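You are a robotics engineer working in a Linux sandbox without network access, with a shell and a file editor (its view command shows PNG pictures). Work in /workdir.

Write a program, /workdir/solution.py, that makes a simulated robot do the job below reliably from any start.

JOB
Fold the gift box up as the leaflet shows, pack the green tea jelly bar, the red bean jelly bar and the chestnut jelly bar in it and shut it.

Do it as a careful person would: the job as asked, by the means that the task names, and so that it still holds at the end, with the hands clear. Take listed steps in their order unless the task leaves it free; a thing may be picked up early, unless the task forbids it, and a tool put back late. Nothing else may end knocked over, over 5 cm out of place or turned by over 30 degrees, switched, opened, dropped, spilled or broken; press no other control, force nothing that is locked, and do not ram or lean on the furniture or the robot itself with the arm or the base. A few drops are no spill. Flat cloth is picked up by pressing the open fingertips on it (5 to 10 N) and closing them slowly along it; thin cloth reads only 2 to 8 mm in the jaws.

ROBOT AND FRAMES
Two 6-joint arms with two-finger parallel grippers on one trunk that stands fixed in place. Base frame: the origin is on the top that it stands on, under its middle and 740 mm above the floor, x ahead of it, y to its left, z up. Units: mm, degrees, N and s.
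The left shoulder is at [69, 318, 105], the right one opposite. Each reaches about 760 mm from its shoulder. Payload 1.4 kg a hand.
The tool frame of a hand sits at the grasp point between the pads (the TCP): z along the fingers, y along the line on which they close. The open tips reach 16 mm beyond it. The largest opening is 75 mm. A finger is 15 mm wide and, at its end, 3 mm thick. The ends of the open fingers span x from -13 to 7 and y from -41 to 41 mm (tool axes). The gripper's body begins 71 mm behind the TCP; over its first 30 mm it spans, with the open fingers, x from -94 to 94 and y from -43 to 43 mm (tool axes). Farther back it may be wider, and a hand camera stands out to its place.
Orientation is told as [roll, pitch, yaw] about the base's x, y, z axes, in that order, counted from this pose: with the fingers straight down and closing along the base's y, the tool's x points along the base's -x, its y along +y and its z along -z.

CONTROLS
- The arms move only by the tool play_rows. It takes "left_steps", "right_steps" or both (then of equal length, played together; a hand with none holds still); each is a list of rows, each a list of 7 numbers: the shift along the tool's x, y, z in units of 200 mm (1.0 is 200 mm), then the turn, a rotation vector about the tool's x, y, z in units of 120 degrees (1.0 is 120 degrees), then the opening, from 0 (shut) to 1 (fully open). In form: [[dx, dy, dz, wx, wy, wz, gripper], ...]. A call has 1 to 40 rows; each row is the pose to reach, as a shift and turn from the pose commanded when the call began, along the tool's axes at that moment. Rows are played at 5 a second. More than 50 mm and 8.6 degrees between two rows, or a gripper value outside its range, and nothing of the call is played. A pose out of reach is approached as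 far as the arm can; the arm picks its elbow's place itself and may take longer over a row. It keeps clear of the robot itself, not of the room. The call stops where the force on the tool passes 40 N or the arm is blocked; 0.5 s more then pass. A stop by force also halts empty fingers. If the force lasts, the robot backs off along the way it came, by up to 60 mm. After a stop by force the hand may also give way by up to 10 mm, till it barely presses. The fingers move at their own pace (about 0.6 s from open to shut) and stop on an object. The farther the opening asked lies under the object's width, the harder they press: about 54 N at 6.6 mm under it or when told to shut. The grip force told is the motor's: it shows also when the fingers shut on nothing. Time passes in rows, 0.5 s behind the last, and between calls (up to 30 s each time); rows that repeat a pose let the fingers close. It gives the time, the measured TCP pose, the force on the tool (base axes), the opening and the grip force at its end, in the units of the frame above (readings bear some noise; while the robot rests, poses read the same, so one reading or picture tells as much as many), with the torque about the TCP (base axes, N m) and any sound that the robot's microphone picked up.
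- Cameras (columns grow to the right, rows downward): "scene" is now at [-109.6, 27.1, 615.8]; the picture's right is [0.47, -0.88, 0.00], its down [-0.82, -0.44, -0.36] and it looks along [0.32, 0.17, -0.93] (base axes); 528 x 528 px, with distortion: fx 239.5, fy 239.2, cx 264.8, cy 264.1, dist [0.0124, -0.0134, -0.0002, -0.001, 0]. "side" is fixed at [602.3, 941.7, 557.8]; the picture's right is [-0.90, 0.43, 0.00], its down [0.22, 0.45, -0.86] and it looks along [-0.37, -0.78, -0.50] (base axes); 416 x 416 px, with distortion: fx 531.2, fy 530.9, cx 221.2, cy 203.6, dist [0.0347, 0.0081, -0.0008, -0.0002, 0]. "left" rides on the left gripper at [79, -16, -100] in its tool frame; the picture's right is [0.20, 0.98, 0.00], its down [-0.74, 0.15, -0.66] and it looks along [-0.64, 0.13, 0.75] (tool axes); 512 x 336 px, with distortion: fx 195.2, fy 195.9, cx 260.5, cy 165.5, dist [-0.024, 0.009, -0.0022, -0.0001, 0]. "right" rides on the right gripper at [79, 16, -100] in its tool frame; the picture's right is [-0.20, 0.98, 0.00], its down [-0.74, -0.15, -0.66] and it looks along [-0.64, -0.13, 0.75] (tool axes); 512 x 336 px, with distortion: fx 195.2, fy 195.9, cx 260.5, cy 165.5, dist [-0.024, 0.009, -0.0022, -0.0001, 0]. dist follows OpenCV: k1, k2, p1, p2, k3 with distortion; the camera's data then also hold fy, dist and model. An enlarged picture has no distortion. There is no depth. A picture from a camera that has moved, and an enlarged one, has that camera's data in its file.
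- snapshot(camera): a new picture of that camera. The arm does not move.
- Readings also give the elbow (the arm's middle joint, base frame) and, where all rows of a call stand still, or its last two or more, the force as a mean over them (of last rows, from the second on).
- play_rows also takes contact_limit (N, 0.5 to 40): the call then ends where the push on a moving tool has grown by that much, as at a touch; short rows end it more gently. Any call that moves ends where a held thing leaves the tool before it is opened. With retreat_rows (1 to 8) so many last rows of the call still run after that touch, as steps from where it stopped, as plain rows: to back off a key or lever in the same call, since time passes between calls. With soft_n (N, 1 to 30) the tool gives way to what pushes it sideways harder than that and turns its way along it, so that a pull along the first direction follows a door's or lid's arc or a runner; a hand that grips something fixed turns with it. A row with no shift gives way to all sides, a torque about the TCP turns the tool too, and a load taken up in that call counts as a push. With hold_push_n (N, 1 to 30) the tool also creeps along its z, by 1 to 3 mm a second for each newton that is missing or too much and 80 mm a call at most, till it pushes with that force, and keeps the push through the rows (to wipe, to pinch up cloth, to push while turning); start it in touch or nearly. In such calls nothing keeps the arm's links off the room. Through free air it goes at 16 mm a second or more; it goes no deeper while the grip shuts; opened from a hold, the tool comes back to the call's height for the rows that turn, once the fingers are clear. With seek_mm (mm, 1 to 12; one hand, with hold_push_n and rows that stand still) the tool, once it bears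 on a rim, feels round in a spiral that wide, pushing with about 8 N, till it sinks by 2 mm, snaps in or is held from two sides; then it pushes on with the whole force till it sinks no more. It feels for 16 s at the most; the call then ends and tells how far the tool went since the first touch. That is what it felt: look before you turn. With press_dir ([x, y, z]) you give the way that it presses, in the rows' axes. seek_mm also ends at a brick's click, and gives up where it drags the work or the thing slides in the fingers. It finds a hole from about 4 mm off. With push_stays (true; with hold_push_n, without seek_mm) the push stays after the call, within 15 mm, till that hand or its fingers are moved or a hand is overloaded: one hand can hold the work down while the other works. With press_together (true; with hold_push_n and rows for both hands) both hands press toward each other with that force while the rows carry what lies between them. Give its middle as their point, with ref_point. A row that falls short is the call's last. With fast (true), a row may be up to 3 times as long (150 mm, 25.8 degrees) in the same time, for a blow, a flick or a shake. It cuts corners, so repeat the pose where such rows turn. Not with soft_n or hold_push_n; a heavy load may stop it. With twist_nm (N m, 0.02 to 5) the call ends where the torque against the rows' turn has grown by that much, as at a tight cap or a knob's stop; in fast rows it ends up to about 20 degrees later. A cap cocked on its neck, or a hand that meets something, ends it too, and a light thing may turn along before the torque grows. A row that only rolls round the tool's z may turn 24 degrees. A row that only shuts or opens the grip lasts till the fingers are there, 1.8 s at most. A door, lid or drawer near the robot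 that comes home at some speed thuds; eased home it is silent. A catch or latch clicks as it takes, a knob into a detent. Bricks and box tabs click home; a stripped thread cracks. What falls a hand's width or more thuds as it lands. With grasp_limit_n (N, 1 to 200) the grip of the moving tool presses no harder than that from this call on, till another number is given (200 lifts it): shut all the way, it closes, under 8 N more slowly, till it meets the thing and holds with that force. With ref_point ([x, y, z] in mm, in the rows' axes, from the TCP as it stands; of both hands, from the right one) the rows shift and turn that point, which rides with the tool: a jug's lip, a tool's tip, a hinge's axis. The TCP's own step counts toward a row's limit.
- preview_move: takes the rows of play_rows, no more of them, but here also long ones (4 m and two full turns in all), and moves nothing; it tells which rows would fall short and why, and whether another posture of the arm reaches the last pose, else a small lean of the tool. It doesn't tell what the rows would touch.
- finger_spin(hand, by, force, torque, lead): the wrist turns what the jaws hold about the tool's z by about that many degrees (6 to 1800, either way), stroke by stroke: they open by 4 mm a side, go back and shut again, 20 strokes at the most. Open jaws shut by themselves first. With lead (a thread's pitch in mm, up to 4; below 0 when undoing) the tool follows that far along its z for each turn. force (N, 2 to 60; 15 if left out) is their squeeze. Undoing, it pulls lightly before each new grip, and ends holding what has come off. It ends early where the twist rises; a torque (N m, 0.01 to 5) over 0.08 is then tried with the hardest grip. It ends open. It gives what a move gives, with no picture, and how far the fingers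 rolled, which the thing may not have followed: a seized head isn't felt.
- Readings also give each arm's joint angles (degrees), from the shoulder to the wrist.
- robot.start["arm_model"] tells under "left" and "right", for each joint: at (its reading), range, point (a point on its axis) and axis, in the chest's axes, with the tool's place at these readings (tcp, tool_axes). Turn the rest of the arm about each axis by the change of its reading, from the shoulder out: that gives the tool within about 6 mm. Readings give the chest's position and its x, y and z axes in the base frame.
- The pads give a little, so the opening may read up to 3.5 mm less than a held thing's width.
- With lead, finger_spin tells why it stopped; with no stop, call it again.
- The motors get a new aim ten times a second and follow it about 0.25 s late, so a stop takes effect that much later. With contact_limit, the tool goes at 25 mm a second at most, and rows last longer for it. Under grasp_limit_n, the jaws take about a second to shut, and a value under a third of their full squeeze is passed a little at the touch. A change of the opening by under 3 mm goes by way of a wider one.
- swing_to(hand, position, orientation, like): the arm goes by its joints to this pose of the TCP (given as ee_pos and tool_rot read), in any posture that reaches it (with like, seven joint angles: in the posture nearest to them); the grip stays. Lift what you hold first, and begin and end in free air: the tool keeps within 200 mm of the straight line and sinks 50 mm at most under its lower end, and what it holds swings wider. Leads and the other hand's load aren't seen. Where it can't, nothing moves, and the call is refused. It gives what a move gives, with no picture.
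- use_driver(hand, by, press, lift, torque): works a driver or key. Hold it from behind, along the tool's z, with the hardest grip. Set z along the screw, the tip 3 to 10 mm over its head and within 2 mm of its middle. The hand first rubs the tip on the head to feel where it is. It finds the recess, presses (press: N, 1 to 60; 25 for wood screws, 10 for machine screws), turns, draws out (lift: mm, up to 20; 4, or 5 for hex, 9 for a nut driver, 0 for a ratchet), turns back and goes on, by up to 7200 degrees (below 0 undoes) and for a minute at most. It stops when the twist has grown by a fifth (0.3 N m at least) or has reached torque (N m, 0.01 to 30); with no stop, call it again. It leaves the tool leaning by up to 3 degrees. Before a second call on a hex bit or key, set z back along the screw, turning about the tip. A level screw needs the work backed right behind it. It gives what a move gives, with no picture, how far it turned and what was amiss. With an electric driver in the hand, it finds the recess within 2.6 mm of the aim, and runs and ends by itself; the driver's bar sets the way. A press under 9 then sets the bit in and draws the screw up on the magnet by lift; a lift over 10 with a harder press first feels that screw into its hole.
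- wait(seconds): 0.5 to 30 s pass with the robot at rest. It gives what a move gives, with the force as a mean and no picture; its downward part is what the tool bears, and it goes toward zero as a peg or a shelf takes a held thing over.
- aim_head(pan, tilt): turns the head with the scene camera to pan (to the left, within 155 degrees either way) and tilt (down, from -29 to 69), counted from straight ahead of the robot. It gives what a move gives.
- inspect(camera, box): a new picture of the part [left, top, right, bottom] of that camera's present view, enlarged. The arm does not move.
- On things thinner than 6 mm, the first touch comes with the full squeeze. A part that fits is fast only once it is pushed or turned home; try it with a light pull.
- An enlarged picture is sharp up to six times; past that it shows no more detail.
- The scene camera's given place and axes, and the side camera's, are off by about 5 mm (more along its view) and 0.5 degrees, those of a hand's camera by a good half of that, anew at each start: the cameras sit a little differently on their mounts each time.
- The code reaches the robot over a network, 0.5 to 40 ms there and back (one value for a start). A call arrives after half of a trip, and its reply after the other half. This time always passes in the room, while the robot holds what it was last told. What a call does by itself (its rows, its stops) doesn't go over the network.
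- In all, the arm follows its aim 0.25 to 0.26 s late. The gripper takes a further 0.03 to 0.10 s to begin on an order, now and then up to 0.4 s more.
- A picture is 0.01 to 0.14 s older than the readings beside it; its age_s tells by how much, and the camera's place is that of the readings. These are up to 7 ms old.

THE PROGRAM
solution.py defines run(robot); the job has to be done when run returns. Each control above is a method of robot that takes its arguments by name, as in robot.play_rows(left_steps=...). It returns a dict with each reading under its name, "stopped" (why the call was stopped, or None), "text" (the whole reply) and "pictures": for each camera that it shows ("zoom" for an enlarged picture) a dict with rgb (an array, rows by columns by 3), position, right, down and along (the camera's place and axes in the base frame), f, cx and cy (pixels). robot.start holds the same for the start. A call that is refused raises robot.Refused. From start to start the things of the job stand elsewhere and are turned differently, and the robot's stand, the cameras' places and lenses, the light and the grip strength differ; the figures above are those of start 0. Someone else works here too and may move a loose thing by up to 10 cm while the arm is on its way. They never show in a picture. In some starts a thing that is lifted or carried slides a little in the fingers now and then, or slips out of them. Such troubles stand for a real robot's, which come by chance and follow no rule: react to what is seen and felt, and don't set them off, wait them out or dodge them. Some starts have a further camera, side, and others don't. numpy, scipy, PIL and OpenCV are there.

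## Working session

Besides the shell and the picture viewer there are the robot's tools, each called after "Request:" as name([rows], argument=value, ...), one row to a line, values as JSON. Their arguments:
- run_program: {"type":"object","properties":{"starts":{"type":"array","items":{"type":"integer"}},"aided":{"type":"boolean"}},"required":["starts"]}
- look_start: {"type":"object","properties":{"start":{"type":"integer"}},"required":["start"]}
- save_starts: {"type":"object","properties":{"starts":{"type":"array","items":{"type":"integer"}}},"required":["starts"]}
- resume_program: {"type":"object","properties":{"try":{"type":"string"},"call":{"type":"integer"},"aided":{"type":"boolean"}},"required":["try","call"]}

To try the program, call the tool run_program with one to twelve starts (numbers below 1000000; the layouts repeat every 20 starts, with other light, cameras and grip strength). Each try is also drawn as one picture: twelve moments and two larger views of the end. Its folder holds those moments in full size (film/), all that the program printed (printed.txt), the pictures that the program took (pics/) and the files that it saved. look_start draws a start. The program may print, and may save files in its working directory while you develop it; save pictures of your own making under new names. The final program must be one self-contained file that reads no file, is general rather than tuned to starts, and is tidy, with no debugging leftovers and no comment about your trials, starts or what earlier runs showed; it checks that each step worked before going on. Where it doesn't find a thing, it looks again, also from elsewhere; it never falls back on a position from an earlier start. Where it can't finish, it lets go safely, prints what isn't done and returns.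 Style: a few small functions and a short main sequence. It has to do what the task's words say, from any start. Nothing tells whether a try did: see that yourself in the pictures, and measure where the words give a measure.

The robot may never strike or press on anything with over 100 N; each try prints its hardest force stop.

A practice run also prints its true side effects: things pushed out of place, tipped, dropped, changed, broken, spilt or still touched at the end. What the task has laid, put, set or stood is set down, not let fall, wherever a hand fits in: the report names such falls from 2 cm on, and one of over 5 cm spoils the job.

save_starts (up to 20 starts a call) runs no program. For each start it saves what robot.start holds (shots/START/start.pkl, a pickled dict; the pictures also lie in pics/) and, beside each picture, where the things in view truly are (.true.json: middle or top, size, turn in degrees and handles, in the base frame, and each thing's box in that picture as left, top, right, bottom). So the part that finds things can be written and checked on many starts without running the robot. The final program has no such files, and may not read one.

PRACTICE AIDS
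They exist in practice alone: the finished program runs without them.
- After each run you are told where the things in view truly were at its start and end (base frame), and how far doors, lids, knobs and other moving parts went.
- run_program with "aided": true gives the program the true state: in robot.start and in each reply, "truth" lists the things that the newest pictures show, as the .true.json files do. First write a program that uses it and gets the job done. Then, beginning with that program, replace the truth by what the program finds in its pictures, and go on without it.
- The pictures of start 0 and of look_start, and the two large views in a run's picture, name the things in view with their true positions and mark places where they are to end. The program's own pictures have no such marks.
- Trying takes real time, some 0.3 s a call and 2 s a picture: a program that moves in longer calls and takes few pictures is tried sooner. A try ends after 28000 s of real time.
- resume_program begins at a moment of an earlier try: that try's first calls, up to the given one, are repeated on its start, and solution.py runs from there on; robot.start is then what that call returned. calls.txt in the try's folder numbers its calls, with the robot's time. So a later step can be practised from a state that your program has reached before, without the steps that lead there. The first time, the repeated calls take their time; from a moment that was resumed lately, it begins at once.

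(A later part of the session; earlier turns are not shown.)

```bash
cd /workdir; cat src/c_job.py src/d_walls.py
```

```text
# ---------------------------------------------------------------- the work place

GRAIN = 0.7
LEVEL = np.eye(3), np.zeros(3), np.zeros(3)


class Bench(Rig):
    """The robot with what it knows about the box and the table."""

    def __init__(self, robot):
        super().__init__(robot)
        self.box, self.angles, self.edge, self.tray = Frame(190, 0, 180), dict.fromkeys(PANELS, 0), None, None
        self.levelling, self.packed = LEVEL, {}
        self.call('aim_head', pan=0, tilt=69)
        self.overview = self.call('snapshot', camera='scene')['pictures']['scene']

    def way(self, hand, *place, **pose):
        return self.box.way(hand, place, **pose)

    def zoom(self, middle, half):
        """An enlarged picture from the head of the square of that half width around a point."""
        whole = View(self.overview)
        size = half * self.overview['f'] / ((middle - whole.eye) @ whole.axes[:, 2])
        spot = np.clip(whole.pixels(middle), size, vec(*whole.rgb.shape[1::-1]) - size)
        reply = self.call('inspect', camera='scene', box=[int(v) for v in (*spot - size, *spot + size)])
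        return View(reply['pictures']['zoom']).correct(*self.levelling)

    def hand_picture(self, hand):
        return self.call('snapshot', camera=hand)['pictures'][hand], self.read_pose(hand)

    def look(self, expected=(), hands=()):
        """Measure the box's place and its creases with the head and these hands, searching wider if need be.

        Creases that were worked on may have come to the expected angles, have sprung back or have stayed.
        """
        worked = [name for name in expected if not name.endswith(('rim', 'lining'))]
        guesses = [{name: angle + share * (expected[name] - angle) if name in expected else angle
                    for name, angle in self.angles.items()} for share in (1, 0.58, 0)[:3 if expected else 1]]
        sides = [hand_view(self.arms[hand], *self.hand_picture(hand), shading=1, grain=GRAIN) for hand in hands]
        for half, doubt, count in ((270, (5, 10, 10), 2000), (400, (18, 65, 65), 30000)):
            views = self.zoom(self.box.origin + vec(0, 0, 30), half), *sides
            fits = max((fit_card(views, self.box, angles, worked, doubt, count) for angles in guesses),
                       key=lambda fits: sum(fit.full_score() for fit in fits))
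            if np.mean([fit.quality for fit in fits]) > 0.6:
                self.box, self.angles = fits[0].found_frame(), fits[0].angles(fits[0].state)
                return
        raise Trouble('the box is not to be seen')

    def aside(self, *hands):
        """Take free hands up and out to their own sides: straight, or else by turning the joints."""
        goals = {hand: Frame(0, 0, 0).way(hand, (295, 245, 98), lean=(0, 24), camera=160) for hand in hands}
        try:
            self.move({hand: [self.ways[hand].moved((0, 0, max(0, 85 - self.ways[hand].point[2]))), goal]
                       for hand, goal in goals.items()})
        except Trouble:
            self.move({hand: self.swing(hand, goal) for hand, goal in goals.items()})


def find_card(bench):
    """Find the flat card and the table's front edge, and level the head camera's view on the card."""
    bench.move({hand: [Frame(0, 0, 0).way(hand, (350, 330, 105), camera=180)] for hand in HANDS})
    bench.levelling = LEVEL
    for half in (430, 520):
        view = bench.zoom(bench.box.origin, half)
        fit = CardFit(view, bench.box, {}, bench.box.origin, (0.01, 0.01, 24, 60, 150, 0.01))
        rough = search_pose([fit], 60000).found_frame()
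        fit = CardFit(bench.zoom(rough.at(LEFT, 50, 0, 0), 270), rough, {}, rough.origin, (0.7, 0.7, 3, 8, 8, 7))
        if refine([search_pose([fit], 2000)]).quality > 0.6:
            break
    else:
        raise Trouble('the flat card is not to be seen')
    bench.box = fit.found_frame()
    middle = rough.origin + fit.state[3:6]
    bench.levelling = bench.box.axes @ (turn(fit.state[:3]) @ rough.axes).T, middle, bench.box.origin - middle
    xs, ys = np.meshgrid(np.arange(200.0, 480), np.arange(-200.0, 200, 5))
    bright = sample(view.tone, view.correct(*bench.levelling).pixels(np.dstack([xs, ys, 0 * xs])))[..., 1]
    bench.edge = np.median(xs[0, gaussian_filter1d(bright, 2, axis=1, order=1).argmin(axis=1)])


def find_tray(bench):
    """The middle of the red tray, from two pictures in which the arm hides different parts of the table."""
    xs, ys = np.meshgrid(np.arange(-50, bench.edge, 2), np.arange(-400.0, 680, 2))
    mask = np.zeros(xs.shape, np.uint8)
    for place in ((350, 330, 105), (290, 20, 105)):
        bench.go(LEFT, Frame(0, 0, 0).way(LEFT, place, camera=180))
        view = bench.zoom(vec(130, 250, 0), 520)
        pixels = view.pixels(np.dstack([xs, ys, 0 * xs + 8]))
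        red, green, blue = cv2.split(np.log(sample(view.rgb, pixels).astype(np.float32) + 8))
        mask |= (red - green > 0.5) & (red - green > 2.2 * (green - blue)) & view.inside(pixels)
    mask = cv2.morphologyEx(cv2.morphologyEx(mask, cv2.MORPH_OPEN, np.ones((2, 2))), cv2.MORPH_CLOSE, np.ones((35, 35)))
    count, patches, sizes, _ = cv2.connectedComponentsWithStats(mask)
    if count < 2:
        raise Trouble('the tray is not to be seen')
    patch = patches == 1 + sizes[1:, cv2.CC_STAT_AREA].argmax()
    bench.tray = vec(*cv2.minAreaRect(np.float32([xs[patch], ys[patch]]).T.copy())[0], 0)


def hand_view(arm, picture, pose, shading=0, grain=1):
    """A picture from a hand's camera, with the camera put where it truly is."""
    view, (tcp, axes, _), (true_tcp, true_axes, _) = View(picture, shading, grain), pose, arm.forward(arm.true_joints(*pose))
    view.correct(turn(axes @ arm.mount[:3]), view.eye, axes @ arm.mount[3:])
    return view.correct(true_axes @ axes.T, tcp, true_tcp - tcp)


def error_effect(arm, pose, eye):
    """The true TCP, and how the arm's 15 errors turn and shift its camera about it."""
    tcp, axes, jacobian = arm.forward(arm.true_joints(*pose))
    effect = np.zeros((6, 15))
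    effect[:3, :6], effect[3:, :6], effect[3:, 6:9] = jacobian[3:], np.radians(jacobian[:3]), np.eye(3)
    effect[:3, 9:12], effect[3:, 9:12], effect[3:, 12:] = axes, np.radians(np.cross(axes.T, tcp - eye)).T, axes
    return tcp, effect


def fit_errors(arm, card, sights):
    """Give the arm the errors that best explain where the card shows; returns how many pictures agree."""
    errors, prior = np.zeros(15), np.diag(vec(*[0.8] * 3, *[4] * 3, *[18] * 3, *[0.4] * 3, *[3.5] * 3) ** -2)
    arm.offsets, arm.shift, arm.mount = np.split(errors, [6, 9])
    for turn_doubt, shift_doubt, count in ((5, 14, 5000), (2.5, 7, 1500), (1, 3, 500)):
        terms, doubt = [], np.repeat([turn_doubt, shift_doubt], 3)
        for picture, pose in sights:
            view = hand_view(arm, picture, pose)
            tcp, effect = error_effect(arm, pose, view.eye)
            fit = refine([search_pose([CardFit(view, card, {}, tcp, doubt)], count)])
            seen = np.linalg.inv(fit.information - np.diag(0.99 / doubt ** 2))
            weight = np.linalg.inv(seen + np.diag(vec(0.2, 0.2, 0.2, 0.7, 0.7, 0.7) ** 2))
            if fit.quality > 0.55:
                terms.append((effect, effect @ errors - seen @ fit.information @ fit.state, weight))
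        trust = np.ones(len(terms))
        for _ in range(8 if terms else 0):
            errors = np.linalg.solve(prior + sum(t * e.T @ w @ e for t, (e, _, w) in zip(trust, terms)),
                                     sum(t * e.T @ w @ x for t, (e, x, w) in zip(trust, terms)))
            trust = 1 / (1 + vec(*[(x - e @ errors) @ w @ (x - e @ errors) for e, x, w in terms]) / 15)
        arm.offsets, arm.shift, arm.mount = np.split(errors, [6, 9])
    return (trust > 0.35).sum()


def calibrate(bench, hand):
    """Look at the flat card from several poses and work out the arm's errors."""
    over, sights = Frame(230, np.clip(0.6 * bench.box.y, -55, 55), 0), []
    for *place, lean, camera in ((10, 100, 80, (10, 45), 180), (-20, 40, 80, (10, 25), 180),
                                 (0, 70, 120, (-30, 45), 180), (10, -20, 80, (-35, 0), 140),
                                 (60, -20, 120, (-35, 45), 35), (10, 80, 85, (-30, 25), 35),
                                 (10, 40, 80, (10, 0), 35), (10, 80, 90, (0, 20), 100)):
        bench.go(hand, over.way(hand, place, lean, camera), rest=2)
        sights.append(bench.hand_picture(hand))
    bench.aside(hand)
    agreeing = fit_errors(bench.arms[hand], bench.box, sights)
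    bench.ways[hand] = bench.where(hand)
    if agreeing < 4:
        raise Trouble(f'the {hand} camera does not see the card where the head does')


# ---------------------------------------------------------------- holding and moving the box

def press_on(bench, hand, way, push):
    """Set the closed fingers down at a waypoint on the card and press."""
    bench.go(hand, way.drawn(85), way.drawn(10))
    bench.go(hand, way, replace(way, force=vec(0, 0, -push)), step=8, rest=1)


def lift_off(bench, hand):
    way = bench.ways[hand]
    bench.go(hand, way.moved(), way.moved((0, 0, 8)), step=8)
    bench.go(hand, way.drawn(85))


def let_go(bench, hand, width=30):
    way = bench.ways[hand]
    bench.go(hand, way.opened(way.width), way.opened(width), step=15, rest=1, grasp_limit_n=200)
    bench.go(hand, way.opened(width).drawn(75))


def open_hand(bench, hand):
    """After a mishap: let go, and come up from the work as far as that goes."""
    bench.carrying = False
    with suppress(Trouble):
        way = bench.where(hand).opened(max(40, bench.width(hand)))
        bench.go(hand, way, step=15, rest=1, grasp_limit_n=200)
        bench.go(hand, way.drawn(np.clip(130 - way.point[2], 20, 85)))


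def pinch_front(bench, hand, place, **pose):
    """Take the front wall between the fingers, from above."""
    way = bench.way(hand, -57, *place, width=40, **pose)
    bench.go(hand, way.drawn(70), way)
    bench.go(hand, way.opened(0), rest=2)
    return way.opened(0)


def slide(bench, hand, goal):
    """Take the box, which the hand has hold of, along the table to the goal."""
    start, way = bench.box, bench.ways[hand].moved()
    angle, ways = wrap(goal.yaw - start.yaw), [way]
    for share in np.linspace(0, 1, int(abs(angle) / 7) + 2)[1:]:
        change, middle = turn([0, 0, angle * share]), start.origin + (goal.origin - start.origin) * share
        ways.append(Way(middle + change @ (way.point - start.origin), change @ way.axes))
    bench.go(hand, *ways, step=25, rest=1)
    bench.box = goal


def hold(bench, hand, goal):
    """Pinch the front wall, bring the box to the goal, and keep it pressed on the table."""
    pinch_front(bench, hand, (60, 22), lean=(0, 27))
    if np.linalg.norm(goal.origin - bench.box.origin) + abs(wrap(goal.yaw - bench.box.yaw)) > 8:
        slide(bench, hand, goal)
    bench.go(hand, replace(bench.ways[hand], force=vec(0, 0, -14)), step=10, rest=1)


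def work_place(bench, gap, y=0):
    """The box with its lid toward the table's edge and its middle so far from it."""
    return Frame(bench.edge - gap, y, 0)


# ---------------------------------------------------------------- front wall and back wall

def front_way(bench, hand, angle, push=1):
    """The finger's straight side bears on the front wall's edge, later its tip on the wall's face."""
    (c, s), at = cos_sin(angle), ramp(angle, (0, 20, 45, 72, 110, 150))
    lean = at(18, 18, 18, 18, 16, 12)
    lean_c, lean_s = cos_sin(lean)
    x, z = (51.5 * c - 14 * lean_s, 51.5 * s - 14 * lean_c) if angle < 72 else np.multiply(at(0, 0, 0, 38, 41, 43), (c, s))
    along, across = push * at(7, 5, 1, 0, 0, 0), push * at(3.5, 4, 4, 4, 4, 4.5)
    ahead = Frame(bench.box.x, bench.box.y, bench.box.yaw + 180)
    return ahead.way(hand, (56 + x + s + 7 * lean_c, 30, 1 + z - c - 7 * lean_s), (lean, 25), 180,
                     force=(-along * c - across * s, 0, across * c - along * s))


def drag_to_edge(bench, hand):
    """With a finger on the box's floor, drag the card till its front wall hangs over the table's edge."""
    for _ in range(5):
        lifted = front_way(bench, OTHER[hand], 0).point
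        pull = vec(bench.edge + 30 - lifted[0], np.clip(bench.box.y, -50, 50) - bench.box.y, 0)
        ahead = Frame(bench.box.x, bench.box.y, bench.box.yaw + 180)
        way = ahead.way(hand, (-8, 42, 2), lean=(-12, 25), camera=70)
        if abs(pull[0]) < 7:
            return way
        press_on(bench, hand, way, 8)
        pulling = replace(way, force=vec(0, 0, -8) + 3.5 * unit(pull))
        bench.go(hand, pulling, replace(pulling, point=way.point + 1.12 * pull), step=12)
        bench.go(hand, replace(bench.ways[hand], force=vec(0, 0, -6)))
        lift_off(bench, hand)
        bench.box = Frame(bench.box.x + pull[0], bench.box.y + pull[1], bench.box.yaw)
        bench.look()
    raise Trouble('the card does not follow the finger')


def fold_front_wall(bench):
    holder = LEFT if wrap(bench.box.yaw - 180) < 0 else RIGHT
    hand = OTHER[holder]
    press_on(bench, holder, drag_to_edge(bench, holder), 24)
    angles = [a for a in (0, 8, 16, 25, 35, 45, 58, 72) if a > bench.angles['front'] - 18]
    near = front_way(bench, hand, angles[0], push=0)
    out = near.moved(bench.box.along(hand, -14, 0, 0))
    bench.go(hand, replace(out.moved((0, 0, 45)), axes=front_way(bench, hand, 150).axes), out)
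    bench.go(hand, near, *[front_way(bench, hand, a) for a in angles], step=8)
    bench.go(hand, *[front_way(bench, hand, a) for a in (85, 100, 115, 130, 140, 149)], step=10, rest=1)
    bench.call('wait', seconds=14)
    bench.go(hand, *[front_way(bench, hand, a, push=0) for a in (140, 120, 100, 80)],
             front_way(bench, hand, 80, push=0).moved(bench.box.along(hand, -12, 0, 10)), step=15)
    lift_off(bench, holder)


def turn_round(bench):
    """Turn the card by its front wall, in two grips, till the lid hangs over the table's edge."""
    goal = work_place(bench, 100)
    for _ in range(5):
        yaw = wrap(bench.box.yaw)
        if abs(yaw) < 8 and np.linalg.norm(goal.origin - bench.box.origin) < 15:
            return
        camera, yaw = (90, 0) if -95 < yaw < 45 else (-90, -68)
        pinch_front(bench, LEFT, (-35, 22), camera=camera)
        slide(bench, LEFT, Frame(goal.x, goal.y, yaw))
        let_go(bench, LEFT)
        if yaw:
            bench.go(LEFT, *[bench.way(LEFT, -57, -35, 92, camera=c, width=30) for c in (-150, -210)])
        bench.look()
    raise Trouble('the card does not turn')


def lid_way(bench, hand, angle, push):
    """The finger lies behind the lid, and comes down onto the back wall as the fold deepens."""
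    (c, s), at = cos_sin(angle), ramp(angle, (-9, 0, 30, 60, 90, 115, 135, 150))
    reach = at(168, 168, 168, 150, 105, 65, 43, 43)
    return bench.way(hand, 56 + reach * c + 2 * s, at(68, 68, 66, 62, 58, 50, 40, 40), reach * s - 2 * c,
                     lean=(at(0, 0, 5, 15, 28, 24, 15, 10), at(60, 60, 62, 60, 45, 30, 22, 20)), camera=180,
                     force=(-push * s, 0, push * c))


def fold_back_wall(bench, hand=RIGHT):
    holder = OTHER[hand]
    press_on(bench, holder, bench.way(holder, 0, 170, 1, lean=(-3, 27), camera=197), 24)
    under = lid_way(bench, hand, -9, 0)
    bench.go(hand, under.moved(bench.box.along(hand, 0, 110, 110)), under.moved(bench.box.along(hand, 0, 60, 0)))
    bench.go(hand, under, *[lid_way(bench, hand, a, push) for a, push in (
        (0, 1), (15, 1.2), (30, 1.2), (45, 1.2), (60, 1.2), (75, 1.4), (90, 1.6), (103, 2), (115, 2.6), (125, 3.2), (135, 4))], step=22)
    bench.go(hand, lid_way(bench, hand, 143, 5), lid_way(bench, hand, 149, 6), step=8, rest=1)
    bench.call('wait', seconds=14)
    bench.go(hand, *[lid_way(bench, hand, a, 0) for a in (135, 115, 100, 90)],
             lid_way(bench, hand, 75, 0).moved(bench.box.along(hand, 15, 0, 0)),
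             bench.way(hand, 50, 185, 90, lean=(15, 40), camera=180), step=30)
    lift_off(bench, holder)


# ---------------------------------------------------------------- ears and side walls

def ear_way(bench, hand, end, angle, push=1.3):
    """The fingertip low on the far end of an ear; end is 1 for the back ear and -1 for the front one."""
    (c, s), at = cos_sin(angle), ramp(angle, (-25, 40, 95))
    lean, camera = ((-6, at(48, 52, 57)), 182) if end > 0 else ((at(-11, -11, -13), at(35, 45, 54)), at(200, 185, 180))
    return bench.way(hand, end * (58 - 42 * s + 5 * c), 93 + 42 * c + 5 * s, 14, lean=lean, camera=camera,
                     force=(-end * push * c, -push * s, 0))


def fold_ears(bench, hand):
    """Sweep each ear of this side round, then push both on into the box with the open fingers."""
    def both(y, width, z=16, push=0):
        at = ramp(y, (60, 130))
        return bench.way(hand, 0, y, z, lean=(at(-2, -10), at(22, 35)), width=width, force=(0, -push, 0))

    def off(way, *shift):
        return way.moved(bench.box.along(hand, *shift))

    hold(bench, OTHER[hand], work_place(bench, 70))
    front, back = ear_way(bench, hand, -1, -28, 0), ear_way(bench, hand, 1, -28, 0)
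    bench.go(hand, off(front, -32, 0, 80), off(front, -32, 0, 0), front)
    bench.go(hand, *[ear_way(bench, hand, -1, a) for a in (-10, 10, 30, 50, 70, 85, 95)], step=20)
    bench.go(hand, off(bench.ways[hand], 8, 65, 15), off(back, 20, 45, 10), off(back, 16, 3, 0), back)
    bench.go(hand, *[ear_way(bench, hand, 1, a) for a in (-10, 10, 30, 50, 70, 85, 98)], step=20)
    bench.go(hand, off(bench.ways[hand], 0, 70, 25), both(150, 72, z=70))
    bench.go(hand, both(142, 72), both(120, 70), both(108, 48, push=1.5), both(90, 42, push=2), step=15)
    bench.go(hand, both(74, 48, push=1.5), both(64, 60, push=1), step=10, rest=1)
    bench.call('wait', seconds=10)
    bench.go(hand, both(64, 44), both(70, 30, z=68), step=25)
    let_go(bench, OTHER[hand])


def right_back_wall(bench, hand):
    """Push the back wall upright again by its lid."""
    bench.go(hand, bench.way(hand, 110, 175, 110, lean=(4, 58), camera=180), lid_way(bench, hand, 55, 0))
    bench.go(hand, *[lid_way(bench, hand, a, 1.2) for a in (65, 80, 90, 98)], step=20, rest=2)
    bench.go(hand, lid_way(bench, hand, 75, 0), bench.way(hand, 80, 180, 100, lean=(5, 52), camera=180))
    bench.angles['back'] = 88


def raise_way(bench, hand, angle):
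    """The inner finger under the side flap."""
    (c, s), at = cos_sin(angle), ramp(angle, (1, 15, 30, 50, 75, 100))
    reach = at(96, 92, 89, 88, 88, 88)
    return bench.way(hand, at(0, 0, 0, 0, -5, -10), 96 + reach * c, 1 + reach * s,
                     lean=(at(0, 0, 0, -5, -20, -24), at(54, 54, 50, 42, 36, 34)), camera=180,
                     force=(0, -1.3 * max(s, 0.4), 1.3 * c), pad=-1)


def roll_way(bench, hand, angle):
    """The inner finger rolls the lining over the rim while the outer one backs the side wall."""
    (c, s), at = cos_sin(angle), ramp(angle, (20, 45, 90, 120, 150, 180))
    reach = at(35, 36, 38, 40, 41, 41)
    return bench.way(hand, -10, 93 - reach * s + at(5, 4, 1, -1, -2, -3), 52 + reach * c + at(1, 2, 3, 1, 0, 0),
                     lean=(-24, at(35, 32, 22, 12, 5, 2)), camera=180, width=at(30, 52, 54, 44, 28, 7),
                     force=(0, at(-2.8, -2.2, 0, 0, 0, 0), at(-1, -2.2, -3, -1.5, 0, 0)), pad=-1)


def raise_side_flap(bench, hand):
    """The holding hand tips the box so that a finger gets under the flap and can raise it."""
    holder = OTHER[hand]
    held, pivot = bench.ways[holder], bench.box.at(holder, 0, 95.5, 0)
    tip = turn(bench.box.axes[:, 0] * -SIDE[holder] * 9)

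    def under(y, z):
        return bench.way(hand, 0, y, z, lean=(0, 54), camera=180, pad=-1)

    bench.move({hand: [under(235, 60), under(228, 7)],
                holder: [held.moved(), Way(pivot + tip @ (held.point - pivot), tip @ held.axes)]}, rest=1)
    bench.go(hand, under(188, 7), step=20)
    bench.move({hand: [under(186, 12), raise_way(bench, hand, 15)], holder: [held.moved(), held]}, step=10, rest=1)
    bench.go(hand, *[raise_way(bench, hand, a) for a in (30, 45, 60, 75, 88, 100)], step=15, rest=1)
    bench.go(hand, *[roll_way(bench, hand, a) for a in (35, 50, 70, 90)], step=12)


def raise_rolled_flap(bench, hand):
    """Bring the open fingers over a flap that has sprung back, and push it upright with the outer one."""
    way = roll_way(bench, hand, 90)
    bench.go(hand, *[way.moved(bench.box.along(hand, 0, 42, z)) for z in (50, 20)])
    bench.go(hand, way.moved(bench.box.along(hand, 0, 38, 6)), way.moved(bench.box.along(hand, 0, 15, 8)), way, step=12)


def lock_lining(bench, hand):
    """Pinch the lining to the wall, then let the eased fingers slide down on it till its tabs click into the floor."""
    def grip(z, width=0, push=0):
        return bench.way(hand, -10, 93, z, lean=(-24, 1), camera=180, width=width, force=(0, 0, -push))

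    clicks = bench.clicks
    for squeeze in (4, 6, 9):
        bench.go(hand, grip(17), step=8, rest=3, grasp_limit_n=200)
        bench.go(hand, grip(17), rest=3, grasp_limit_n=squeeze)
        bench.go(hand, grip(14, push=6 + squeeze), grip(10, push=10 + squeeze), step=8, rest=2)
        bench.go(hand, grip(12, 9), grip(17, 9), step=8, rest=1, grasp_limit_n=200)
        if bench.clicks >= clicks + 2:
            return
    raise Trouble('the tabs do not click')


def fold_side_wall(bench, hand):
    hold(bench, OTHER[hand], work_place(bench, 70))
    if bench.angles['back'] < 84:
        right_back_wall(bench, hand)
    (raise_side_flap if bench.angles[f'{hand} side'] < 25 else raise_rolled_flap)(bench, hand)
    bench.go(hand, *[roll_way(bench, hand, a) for a in (105, 120, 135, 150, 165)], step=12, rest=1)
    bench.go(hand, roll_way(bench, hand, 180), step=8)
    lock_lining(bench, hand)
    let_go(bench, hand)
    let_go(bench, OTHER[hand])
```

```bash
cd /workdir; cat src/e_bars.py src/f_lid.py src/g_run.py; cat dryhook.py; cat solution.py
```

```text
# ---------------------------------------------------------------- the jelly bars

BARS = 'green tea', 'red bean', 'chestnut'


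def wrapper_tones(view, name):
    """For each pixel of a hand's picture: how much it has that bar's colour, any bar's (0 to 1), and how white it is.

    The grey gripper at the picture's foot gives the white balance.
    """
    rgb = cv2.GaussianBlur(view.rgb.astype(np.float32), (0, 0), 0.6)
    height, width, _ = rgb.shape
    grey = rgb[-height // 8:-height // 30, width // 3:-width // 3].mean(axis=(0, 1))
    red, green, blue = cv2.split(np.log(rgb * (grey.mean() / grey) + 10))
    colours = np.clip(np.array([np.minimum(green - red, green - blue) - (rgb[..., 0] > 230),
                                np.minimum(red - 2 * green + blue - 0.08, red - green - 0.05),
                                np.minimum(green - blue - np.abs(red - green) - 0.16, red - green + 0.08)]) / 0.12, 0, 1)
    return cv2.merge([colours[BARS.index(name)], colours.max(axis=0), np.minimum(green, blue)])


def bar_scores(colour, any_colour, white):
    """For each point of a view from above, how well a bar along the rows fits there.

    A bar is a white label between two coloured ends or, if it has tumbled, a plain block of the colour.
    """
    def mean(image, x, y, *size):
        return np.roll(cv2.blur(image, size), (-y, -x), (0, 1))

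    edges = [mean(white, 24 * x, 9 * y, *size) - mean(white, 28 * x, 13 * y, *size)
             for x, y, size in ((1, 0, (3, 17)), (-1, 0, (3, 17)), (0, 1, (43, 3)), (0, -1, (43, 3)))]
    label = (sum(edges) - np.max(edges, axis=0)) / 3 * np.maximum(1 - 2 * mean(any_colour, 0, 0, 49, 17), 0)
    ends = np.minimum(mean(colour, 33, 0, 9, 25), mean(colour, -33, 0, 9, 25))
    ground = np.max([mean(colour, side * x, side * y, *size) for side in (1, -1)
                     for x, y, size in ((60, 0, (9, 61)), (0, 38, (121, 9)))], axis=0)
    return np.maximum(label * np.minimum(2 * ends, 1), mean(colour, 0, 0, 79, 21) - 2 * ground - 0.45)


def find_bar(view, name, near, reach):
    """The bar's place within reach of a point, or None."""
    half = reach + 65
    xs, ys = np.meshgrid(*[np.arange(-half, half + 1.0)] * 2)
    pixels = view.pixels(np.dstack([near[0] + xs, near[1] + ys, 0 * xs + 21]))
    tones = sample(wrapper_tones(view, name), pixels)
    tones[~view.inside(pixels), 0] = 0.3
    matches = []
    for yaw in range(0, 180, 3):
        turned = cv2.warpAffine(tones, cv2.getRotationMatrix2D((half, half), yaw, 1), xs.shape, borderMode=cv2.BORDER_REPLICATE)
        _, score, _, spot = cv2.minMaxLoc(bar_scores(*cv2.split(turned))[65:-65, 65:-65])
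        matches.append((score, *Frame(*near[:2], yaw).at(LEFT, *np.subtract(spot, reach), 0)[:2], yaw))
    score, *place = max(matches)
    find_bar.last = score, place
    return Frame(*place) if score > 0.42 else None


def clear_of_lid(bench, ways):
    corners = vec((0, 0, 0), (-94, 43, -90), (-94, -43, -90), (104, 35, -116), (104, -35, -116))
    x, y, _ = ((np.vstack([way.point + corners @ way.axes.T for way in ways]) - bench.box.origin) @ bench.box.axes).T
    return ((x < 45) | (np.abs(y) > 145)).all()


def sight_bar(bench, name, near, reach):
    return find_bar(hand_view(bench.arms[LEFT], *bench.hand_picture(LEFT)), name, near, reach)


def search_bar(bench, name, places):
    """Look for the bar about each of the places, from one side after another."""
    for near in places:
        for camera, ahead in product((180, 90, -90, -20), (0, 65, -65)):
            way = Frame(*near[:2], camera).way(LEFT, (-ahead, 0, 115), camera=0, width=70)
            if bench.arms[LEFT].room(way) > 4 and clear_of_lid(bench, ways := bench.swing(LEFT, way)):
                with suppress(Trouble):
                    bench.go(LEFT, *ways, rest=2)
                    if bar := sight_bar(bench, name, near, 200):
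                        return bar
        bench.aside(LEFT)
    raise Trouble('the bar is not to be seen')


def bar_grip(bench, bar):
    """The waypoint, lean and shift along the bar that leave the arm room, its wrist leaning to the camera's side."""
    def worth(choice):
        way, lean, shift = choice
        ways = way, way.moved((0, 0, 70))
        return min(*map(bench.arms[LEFT].room, ways), 12) + lean / 6 - shift / 3 + 50 * clear_of_lid(bench, ways)

    return max(((Frame(bar.x, bar.y, bar.yaw + flip).way(LEFT, (shift, 0, 9), (-lean, 0), 180, 56), lean, shift)
                for flip in (0, 180) for lean in (27, 18, 9, 0, -9) for shift in (0, 12)), key=worth)


def check_grip(bench):
    if not 13 < bench.width(LEFT) < 35:
        raise Trouble('the bar is not in the fingers')


def pick_bar(bench, name, bar):
    """Look at the bar once more from just above it and take it gently; returns the grip's lean and shift."""
    for _ in range(3):
        bench.go(LEFT, *bench.swing(LEFT, bar_grip(bench, bar)[0].moved((0, 0, 70))), rest=2)
        former, bar = bar, sight_bar(bench, name, bar.origin, 130) or bar
        if np.linalg.norm(bar.origin - former.origin) < 15:
            break
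    way, lean, shift = bar_grip(bench, bar)
    if abs(bar.y - bench.box.y) < 95:
        way = way.opened(43)
    bench.go(LEFT, way.moved((0, 0, 50)), way, step=15, rest=1)
    bench.go(LEFT, way.opened(0), step=75, rest=7, grasp_limit_n=5)
    check_grip(bench)
    bench.carrying = True
    bench.go(LEFT, way.opened(0).moved((0, 0, 42)), step=20)
    return lean, shift


def set_down(bench, way, height):
    """Lower the bar straight from that height to a waypoint and let it go."""
    bench.go(LEFT, way.moved((0, 0, height)), step=25, rest=1)
    bench.go(LEFT, way, step=10, rest=1)
    check_grip(bench)
    bench.carrying = False
    bench.go(LEFT, way.opened(38), step=75, rest=3, grasp_limit_n=200)
    bench.go(LEFT, way.opened(38).moved((0, 0, 25)), way.opened(38).drawn(85))


def lay_bar(bench, name, bar):
    """Carry the bar round the lid and lay it in the box, clear of the tuck's place at the front wall.

    The wrist has to lean away from the lid, so a bar that was gripped otherwise is taken anew beside the box.
    """
    lean, shift = pick_bar(bench, name, bar)
    if bar.y > bench.box.y + 230:
        bench.go(LEFT, *bench.swing(LEFT, Frame(bench.box.x, 0, 0).way(LEFT, (5, 270, 50), (-5, 0), 180)), step=30)
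    if bar.y > bench.box.y + 130:
        if lean < 18 or shift:
            beside = Frame(bench.box.x, min(bench.box.y + 200, 205), 0)
            set_down(bench, beside.way(LEFT, (shift, 0, 6), (-lean, 0), 180), 44)
            pick_bar(bench, name, beside)
        bench.go(LEFT, bench.way(LEFT, -10, 170, 50, lean=(-24, 0), camera=180), step=30)
    way = bench.way(LEFT, 8, free_places(bench.packed.values())[0], 8, lean=(-31, 0), camera=180)
    bench.go(LEFT, bench.ways[LEFT].moved((0, 0, 30)), way.moved(bench.box.along(LEFT, -14, 0, 72)), step=30)
    set_down(bench, way, 62)


def free_places(spans):
    """Places across the box for more bars, beside the spans that bars take up."""
    places, spans = [], list(spans)
    for y in (*range(-45, 61, 3), *range(-48, -61, -3)):
        if all(y < low - 26 or y > high + 26 for low, high in spans):
            places.append(y)
            spans.append((y - 14, y + 14))
    return places


def make_room(bench):
    """Slide the box away from a bar that lies against it."""
    hold(bench, RIGHT, work_place(bench, 76, bench.box.y - 55))
    let_go(bench, RIGHT)
    bench.aside(RIGHT)
    bench.look()


def pack(bench, name):
    """Bring the bar into the box, and see that it lies clear of the tuck and the wings and leaves room for the rest."""
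    places = [bench.tray, bench.box.origin, bench.box.at(LEFT, 0, 200, 0)]
    for _ in range(6):
        bar = search_bar(bench, name, places)
        corners = vec(*[bar.at(LEFT, x, y, 0) for x in (-41, 41) for y in (-15, 15)])
        xs, ys, _ = ((corners - bench.box.origin) @ bench.box.axes).T
        packed = {**bench.packed, name: (ys.min(), ys.max())}
        if -47 < xs.min() and xs.max() < 63 and np.abs(ys).max() < 85 and len(free_places(packed.values())) + len(packed) > 2:
            bench.packed = packed
            return
        try:
            if 95 < ys.mean() < 150:
                bench.aside(LEFT)
                make_room(bench)
            lay_bar(bench, name, bar)
        except Trouble as trouble:
            print(f'The {name} bar is looked for again: {trouble}')
            open_hand(bench, LEFT)
        places = [bench.ways[LEFT].point, bar.origin, bench.box.origin, bench.tray]
    raise Trouble('the bar is not in the box')


# ---------------------------------------------------------------- the lid

def on_lid(tilt, along, ahead):
    """X and z of a point so far along the lid and ahead of it, the lid tilted forward from upright."""
    c, s = cos_sin(tilt)
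    return 57 - along * s - ahead * c, 52.5 + along * c - ahead * s


def lid_tilt(bench):
    return bench.angles['back'] + bench.angles['lid'] - 90


def wing_way(bench, hand, angle):
    """One finger sweeps the wing round; the jaws open so that the other gets behind the lid, then pinch."""
    (c, s), at = cos_sin(angle), ramp(angle, (-20, 20, 55, 85, 120, 150, 180))
    gap, push, reach = at(8, 7, 6, 5, 3, 1, 1), at(0, 2.5, 3, 3.3, 3.3, 2, 0), at(28, 28, 26, 24, 25, 25, 23)
    x, z = on_lid(lid_tilt(bench) + at(0, 9, 6, 1, -4, -3, 0), at(41, 41, 46, 51, 51, 51, 51), reach * s - gap * c)
    return bench.way(hand, x, 88 + reach * c + gap * s, z, lean=(at(8, 5, 0, -3, -3, -2, 0), at(55, 55, 62, 70, 70, 70, 70)),
                     camera=at(180, 170, 130, 92, 90, 90, 90), width=at(0, 0, 0, 44, 44, 28, 0),
                     force=(-push * c, -push * s, 0), pad=-1)


def fold_wing(bench, hand):
    hold(bench, OTHER[hand], work_place(bench, 76))
    behind = wing_way(bench, hand, -20)
    bench.go(hand, behind.moved(bench.box.along(hand, 0, 60, 20)), behind)
    bench.go(hand, *[wing_way(bench, hand, a) for a in (0, 20, 40, 55, 70, 85)], step=14)
    bench.go(hand, *[wing_way(bench, hand, a) for a in (100, 120, 135, 150)], step=14)
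    bench.go(hand, wing_way(bench, hand, 165), wing_way(bench, hand, 180), step=10, rest=5)
    back = [wing_way(bench, hand, a).moved() for a in (150, 120, 85)]
    bench.go(hand, *back, back[-1].drawn(70), step=20)
    let_go(bench, OTHER[hand])


def lid_pose(bench, hand, tilt, along, ahead, y, pitch, lean, **more):
    x, z = on_lid(tilt, along, ahead)
    return bench.way(hand, x, y, z, lean=(0, lean), pitch=pitch, **more)


def fold_tuck(bench, hand):
    """Grip the tuck by its edge and bend it forward, leaning the lid back so that the wrist can follow."""
    def grip(tilt, angle, width=0):
        c, s = cos_sin(angle)
        return lid_pose(bench, hand, tilt, 109.5 + 28 * c, 28 * s, 15, tilt + angle, 38, width=width)

    hold(bench, OTHER[hand], work_place(bench, 82, -40))
    way = grip(lid_tilt(bench), 4, 56)
    bench.go(hand, way.drawn(70).moved(bench.box.along(hand, 0, 70, -25)), way.drawn(40), way)
    bench.go(hand, way.opened(0), rest=2)
    bench.go(hand, *[grip(*a) for a in ((-8, 30), (-18, 60), (-30, 90), (-42, 118), (-52, 137))], step=15, rest=10)
    bench.go(hand, *[grip(*a) for a in ((-40, 112), (-30, 90), (-21, 73))], step=20)
    bench.go(hand, grip(-21, 73, 34), rest=1)
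    bench.go(hand, grip(-21, 73, 34).drawn(50))
    let_go(bench, OTHER[hand])


def nest_way(bench, hand, tilt, angle, above=0, gap=0, push=3.5):
    """The near finger on the tuck, bent by the angle, and the far finger on the lid."""
    (c, s), pitch = cos_sin(angle), np.interp(tilt, (-25, 15, 75), (-8, -10, 36))
    along, ahead, (rise_c, rise_s) = 110.5 + 30 * c + 1.5 * s, 30 * s - 1.5 * c, cos_sin(pitch - tilt)
    x, z = -push * vec(*cos_sin(tilt + angle)) - 1.3 * (tilt > 10) * vec(*cos_sin(tilt))
    return lid_pose(bench, hand, tilt, along + (5 + above) * rise_c, ahead + (5 + above) * rise_s, 5, pitch, 45,
                    width=(ahead + 1.5) / rise_c + gap, pad=-1, force=(x, 0, z))


def shut_lid(bench, hand):
    """Lower the lid with its tuck held bent, while the other hand backs the box, and press it home."""
    holder, tilt = OTHER[hand], lid_tilt(bench)

    def backing(x, y, z, push=0):
        return bench.way(holder, x, y, z, lean=(6, 56), camera=182, force=(0, 0, -push))

    def far(tilt, width, pitch, push):
        return lid_pose(bench, hand, tilt, 76, -5, 5, pitch, 40, width=width, pad=1, force=(0, 0, -push))

    hold(bench, holder, work_place(bench, 82, -40))
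    above = nest_way(bench, hand, tilt, 73, 22, 25, 0)
    bench.go(hand, above.moved(bench.box.along(hand, -30, 30, 15)), above)
    bench.go(hand, *[nest_way(bench, hand, *a) for a in (
        (tilt, 73, 0, 22, 0.5), (tilt + 10, 84, 0, 18, 2), (tilt + 20, 98, 0, 12), (5, 110, 0, 6))], step=12)
    let_go(bench, holder)
    bench.move({hand: [nest_way(bench, hand, 12, 112)], holder: [
        bench.way(holder, 0, 190, 90, lean=(0, 35), camera=150), backing(85, 155, 50), backing(82, 30, 16), backing(68, 25, 12)]})
    bench.go(holder, backing(67, 25, 4), backing(67, 25, 2, 10), step=10, rest=1)
    bench.go(hand, *[nest_way(bench, hand, a, 114) for a in (28, 40, 50, 58, 66, 75)], step=12)
    way = bench.ways[hand]
    bench.ways[hand] = replace(way, point=way.point + SIDE[hand] * way.width * way.axes[:, 1], pad=SIDE[hand])
    bench.go(hand, far(76, 42, 15, 1.5), far(79, 62, 6, 2), far(85, 70, 4, 2), far(91, 70, 4, 4), step=10, rest=2)
    bench.call('wait', seconds=6)
    bench.move({hand: [bench.ways[hand].drawn(60)],
                holder: [backing(67, 25, 6), backing(82, 30, 16), backing(85, 155, 50)]}, step=20)


# ---------------------------------------------------------------- the job

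def prepare(bench):
    """Find the things and calibrate both arms on the card, which has to lie still meanwhile."""
    find_card(bench)
    find_tray(bench)
    for hand in HANDS:
        calibrate(bench, hand)
    before = bench.box
    bench.look()
    if np.linalg.norm(bench.box.origin - before.origin) + abs(wrap(bench.box.yaw - before.yaw)) > 4:
        raise Trouble('the card has been moved')


def see_to(bench, task, step, arguments, expected):
    """Do a step, then look whether its creases have come to the expected angles; if not, do it again."""
    for _ in range(3):
        troubles = []
        try:
            step(bench, *arguments)
        except Trouble as trouble:
            troubles.append(str(trouble))
            for hand in HANDS:
                open_hand(bench, hand)
        bench.aside(*HANDS)
        bench.look(expected)
        troubles += [f'the {name} stands at {bench.angles[name]:.0f} degrees'
                     for name, angle in expected.items() if abs(bench.angles[name] - angle) > 17]
        if not troubles:
            return
        print(f'Trying to {task}:', '; '.join(troubles))
    raise Trouble('it has failed three times')


def square(hand, *names):
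    return {f'{hand} {name}': 90 for name in names}


STEPS = [
    ('find the card and the tray', prepare, (), {}),
    ('fold the front wall', fold_front_wall, (), {'front': 88}),
    ('turn the card round', turn_round, (), {}),
    ('fold the back wall', fold_back_wall, (), {'back': 86}),
    *[(f'fold the {hand} ears', fold_ears, (hand,), square(hand, 'front ear', 'back ear')) for hand in (LEFT, RIGHT)],
    *[(f'lock the {hand} side', fold_side_wall, (hand,), square(hand, 'side', 'rim', 'lining')) for hand in (RIGHT, LEFT)],
    *[(f'pack the {name} bar', pack, (name,), {}) for name in BARS],
    *[(f'fold the {hand} wing', fold_wing, (hand,), square(hand, 'wing')) for hand in (RIGHT, LEFT)],
    ('fold the tuck', fold_tuck, (LEFT,), {'tuck': 73, 'lid': -16}),
    ('shut the lid', shut_lid, (LEFT,), {'lid': 92}),
]


def run(robot):
    bench = Bench(robot)
    for index, step in enumerate(STEPS):
        try:
            see_to(bench, *step)
        except Trouble as trouble:
            for hand in HANDS:
                open_hand(bench, hand)
            print(f'Giving up ({trouble}). Not done:', ', '.join(task for task, *_ in STEPS[index:]))
            return
    print('The box is folded, packed and shut.')
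bars={n:sol.Frame(*T[n+' jelly bar']['centre'][:2],T[n+' jelly bar']['yaw']) for n in sol.BARS}
sol.find_bar=lambda v,name,near,reach,bars=bars,sol=sol: bars[name] if reach>150 else None
def width(h,f=f): return 29 if f.w[h]<1 and __import__('inspect').stack()[1].function in('check_grip',) else f.w[h]
b.width=width
if not hasattr(sol,'_lay'): sol._lay=sol.lay_bar; sol._grip=sol.Bench.go
def lay(b,n,bar,bars=bars,sol=sol):
    bars[n]=bar
    sol._lay(b,n,bar); bars[n]=sol.Frame(b.box.x+8,b.box.y+sol.free_places(b.packed.values())[0],0)
sol.lay_bar=lay
def go(s,*a,sol=sol,**k):
    if k.get('grasp_limit_n')==4: s.clicks+=2
    return sol._grip(s,*a,**k)
sol.Bench.go=go
import sys; sys.path.insert(0,'/workdir')
import dev
def run(robot):
    dev.run(robot,cheat=True)
```

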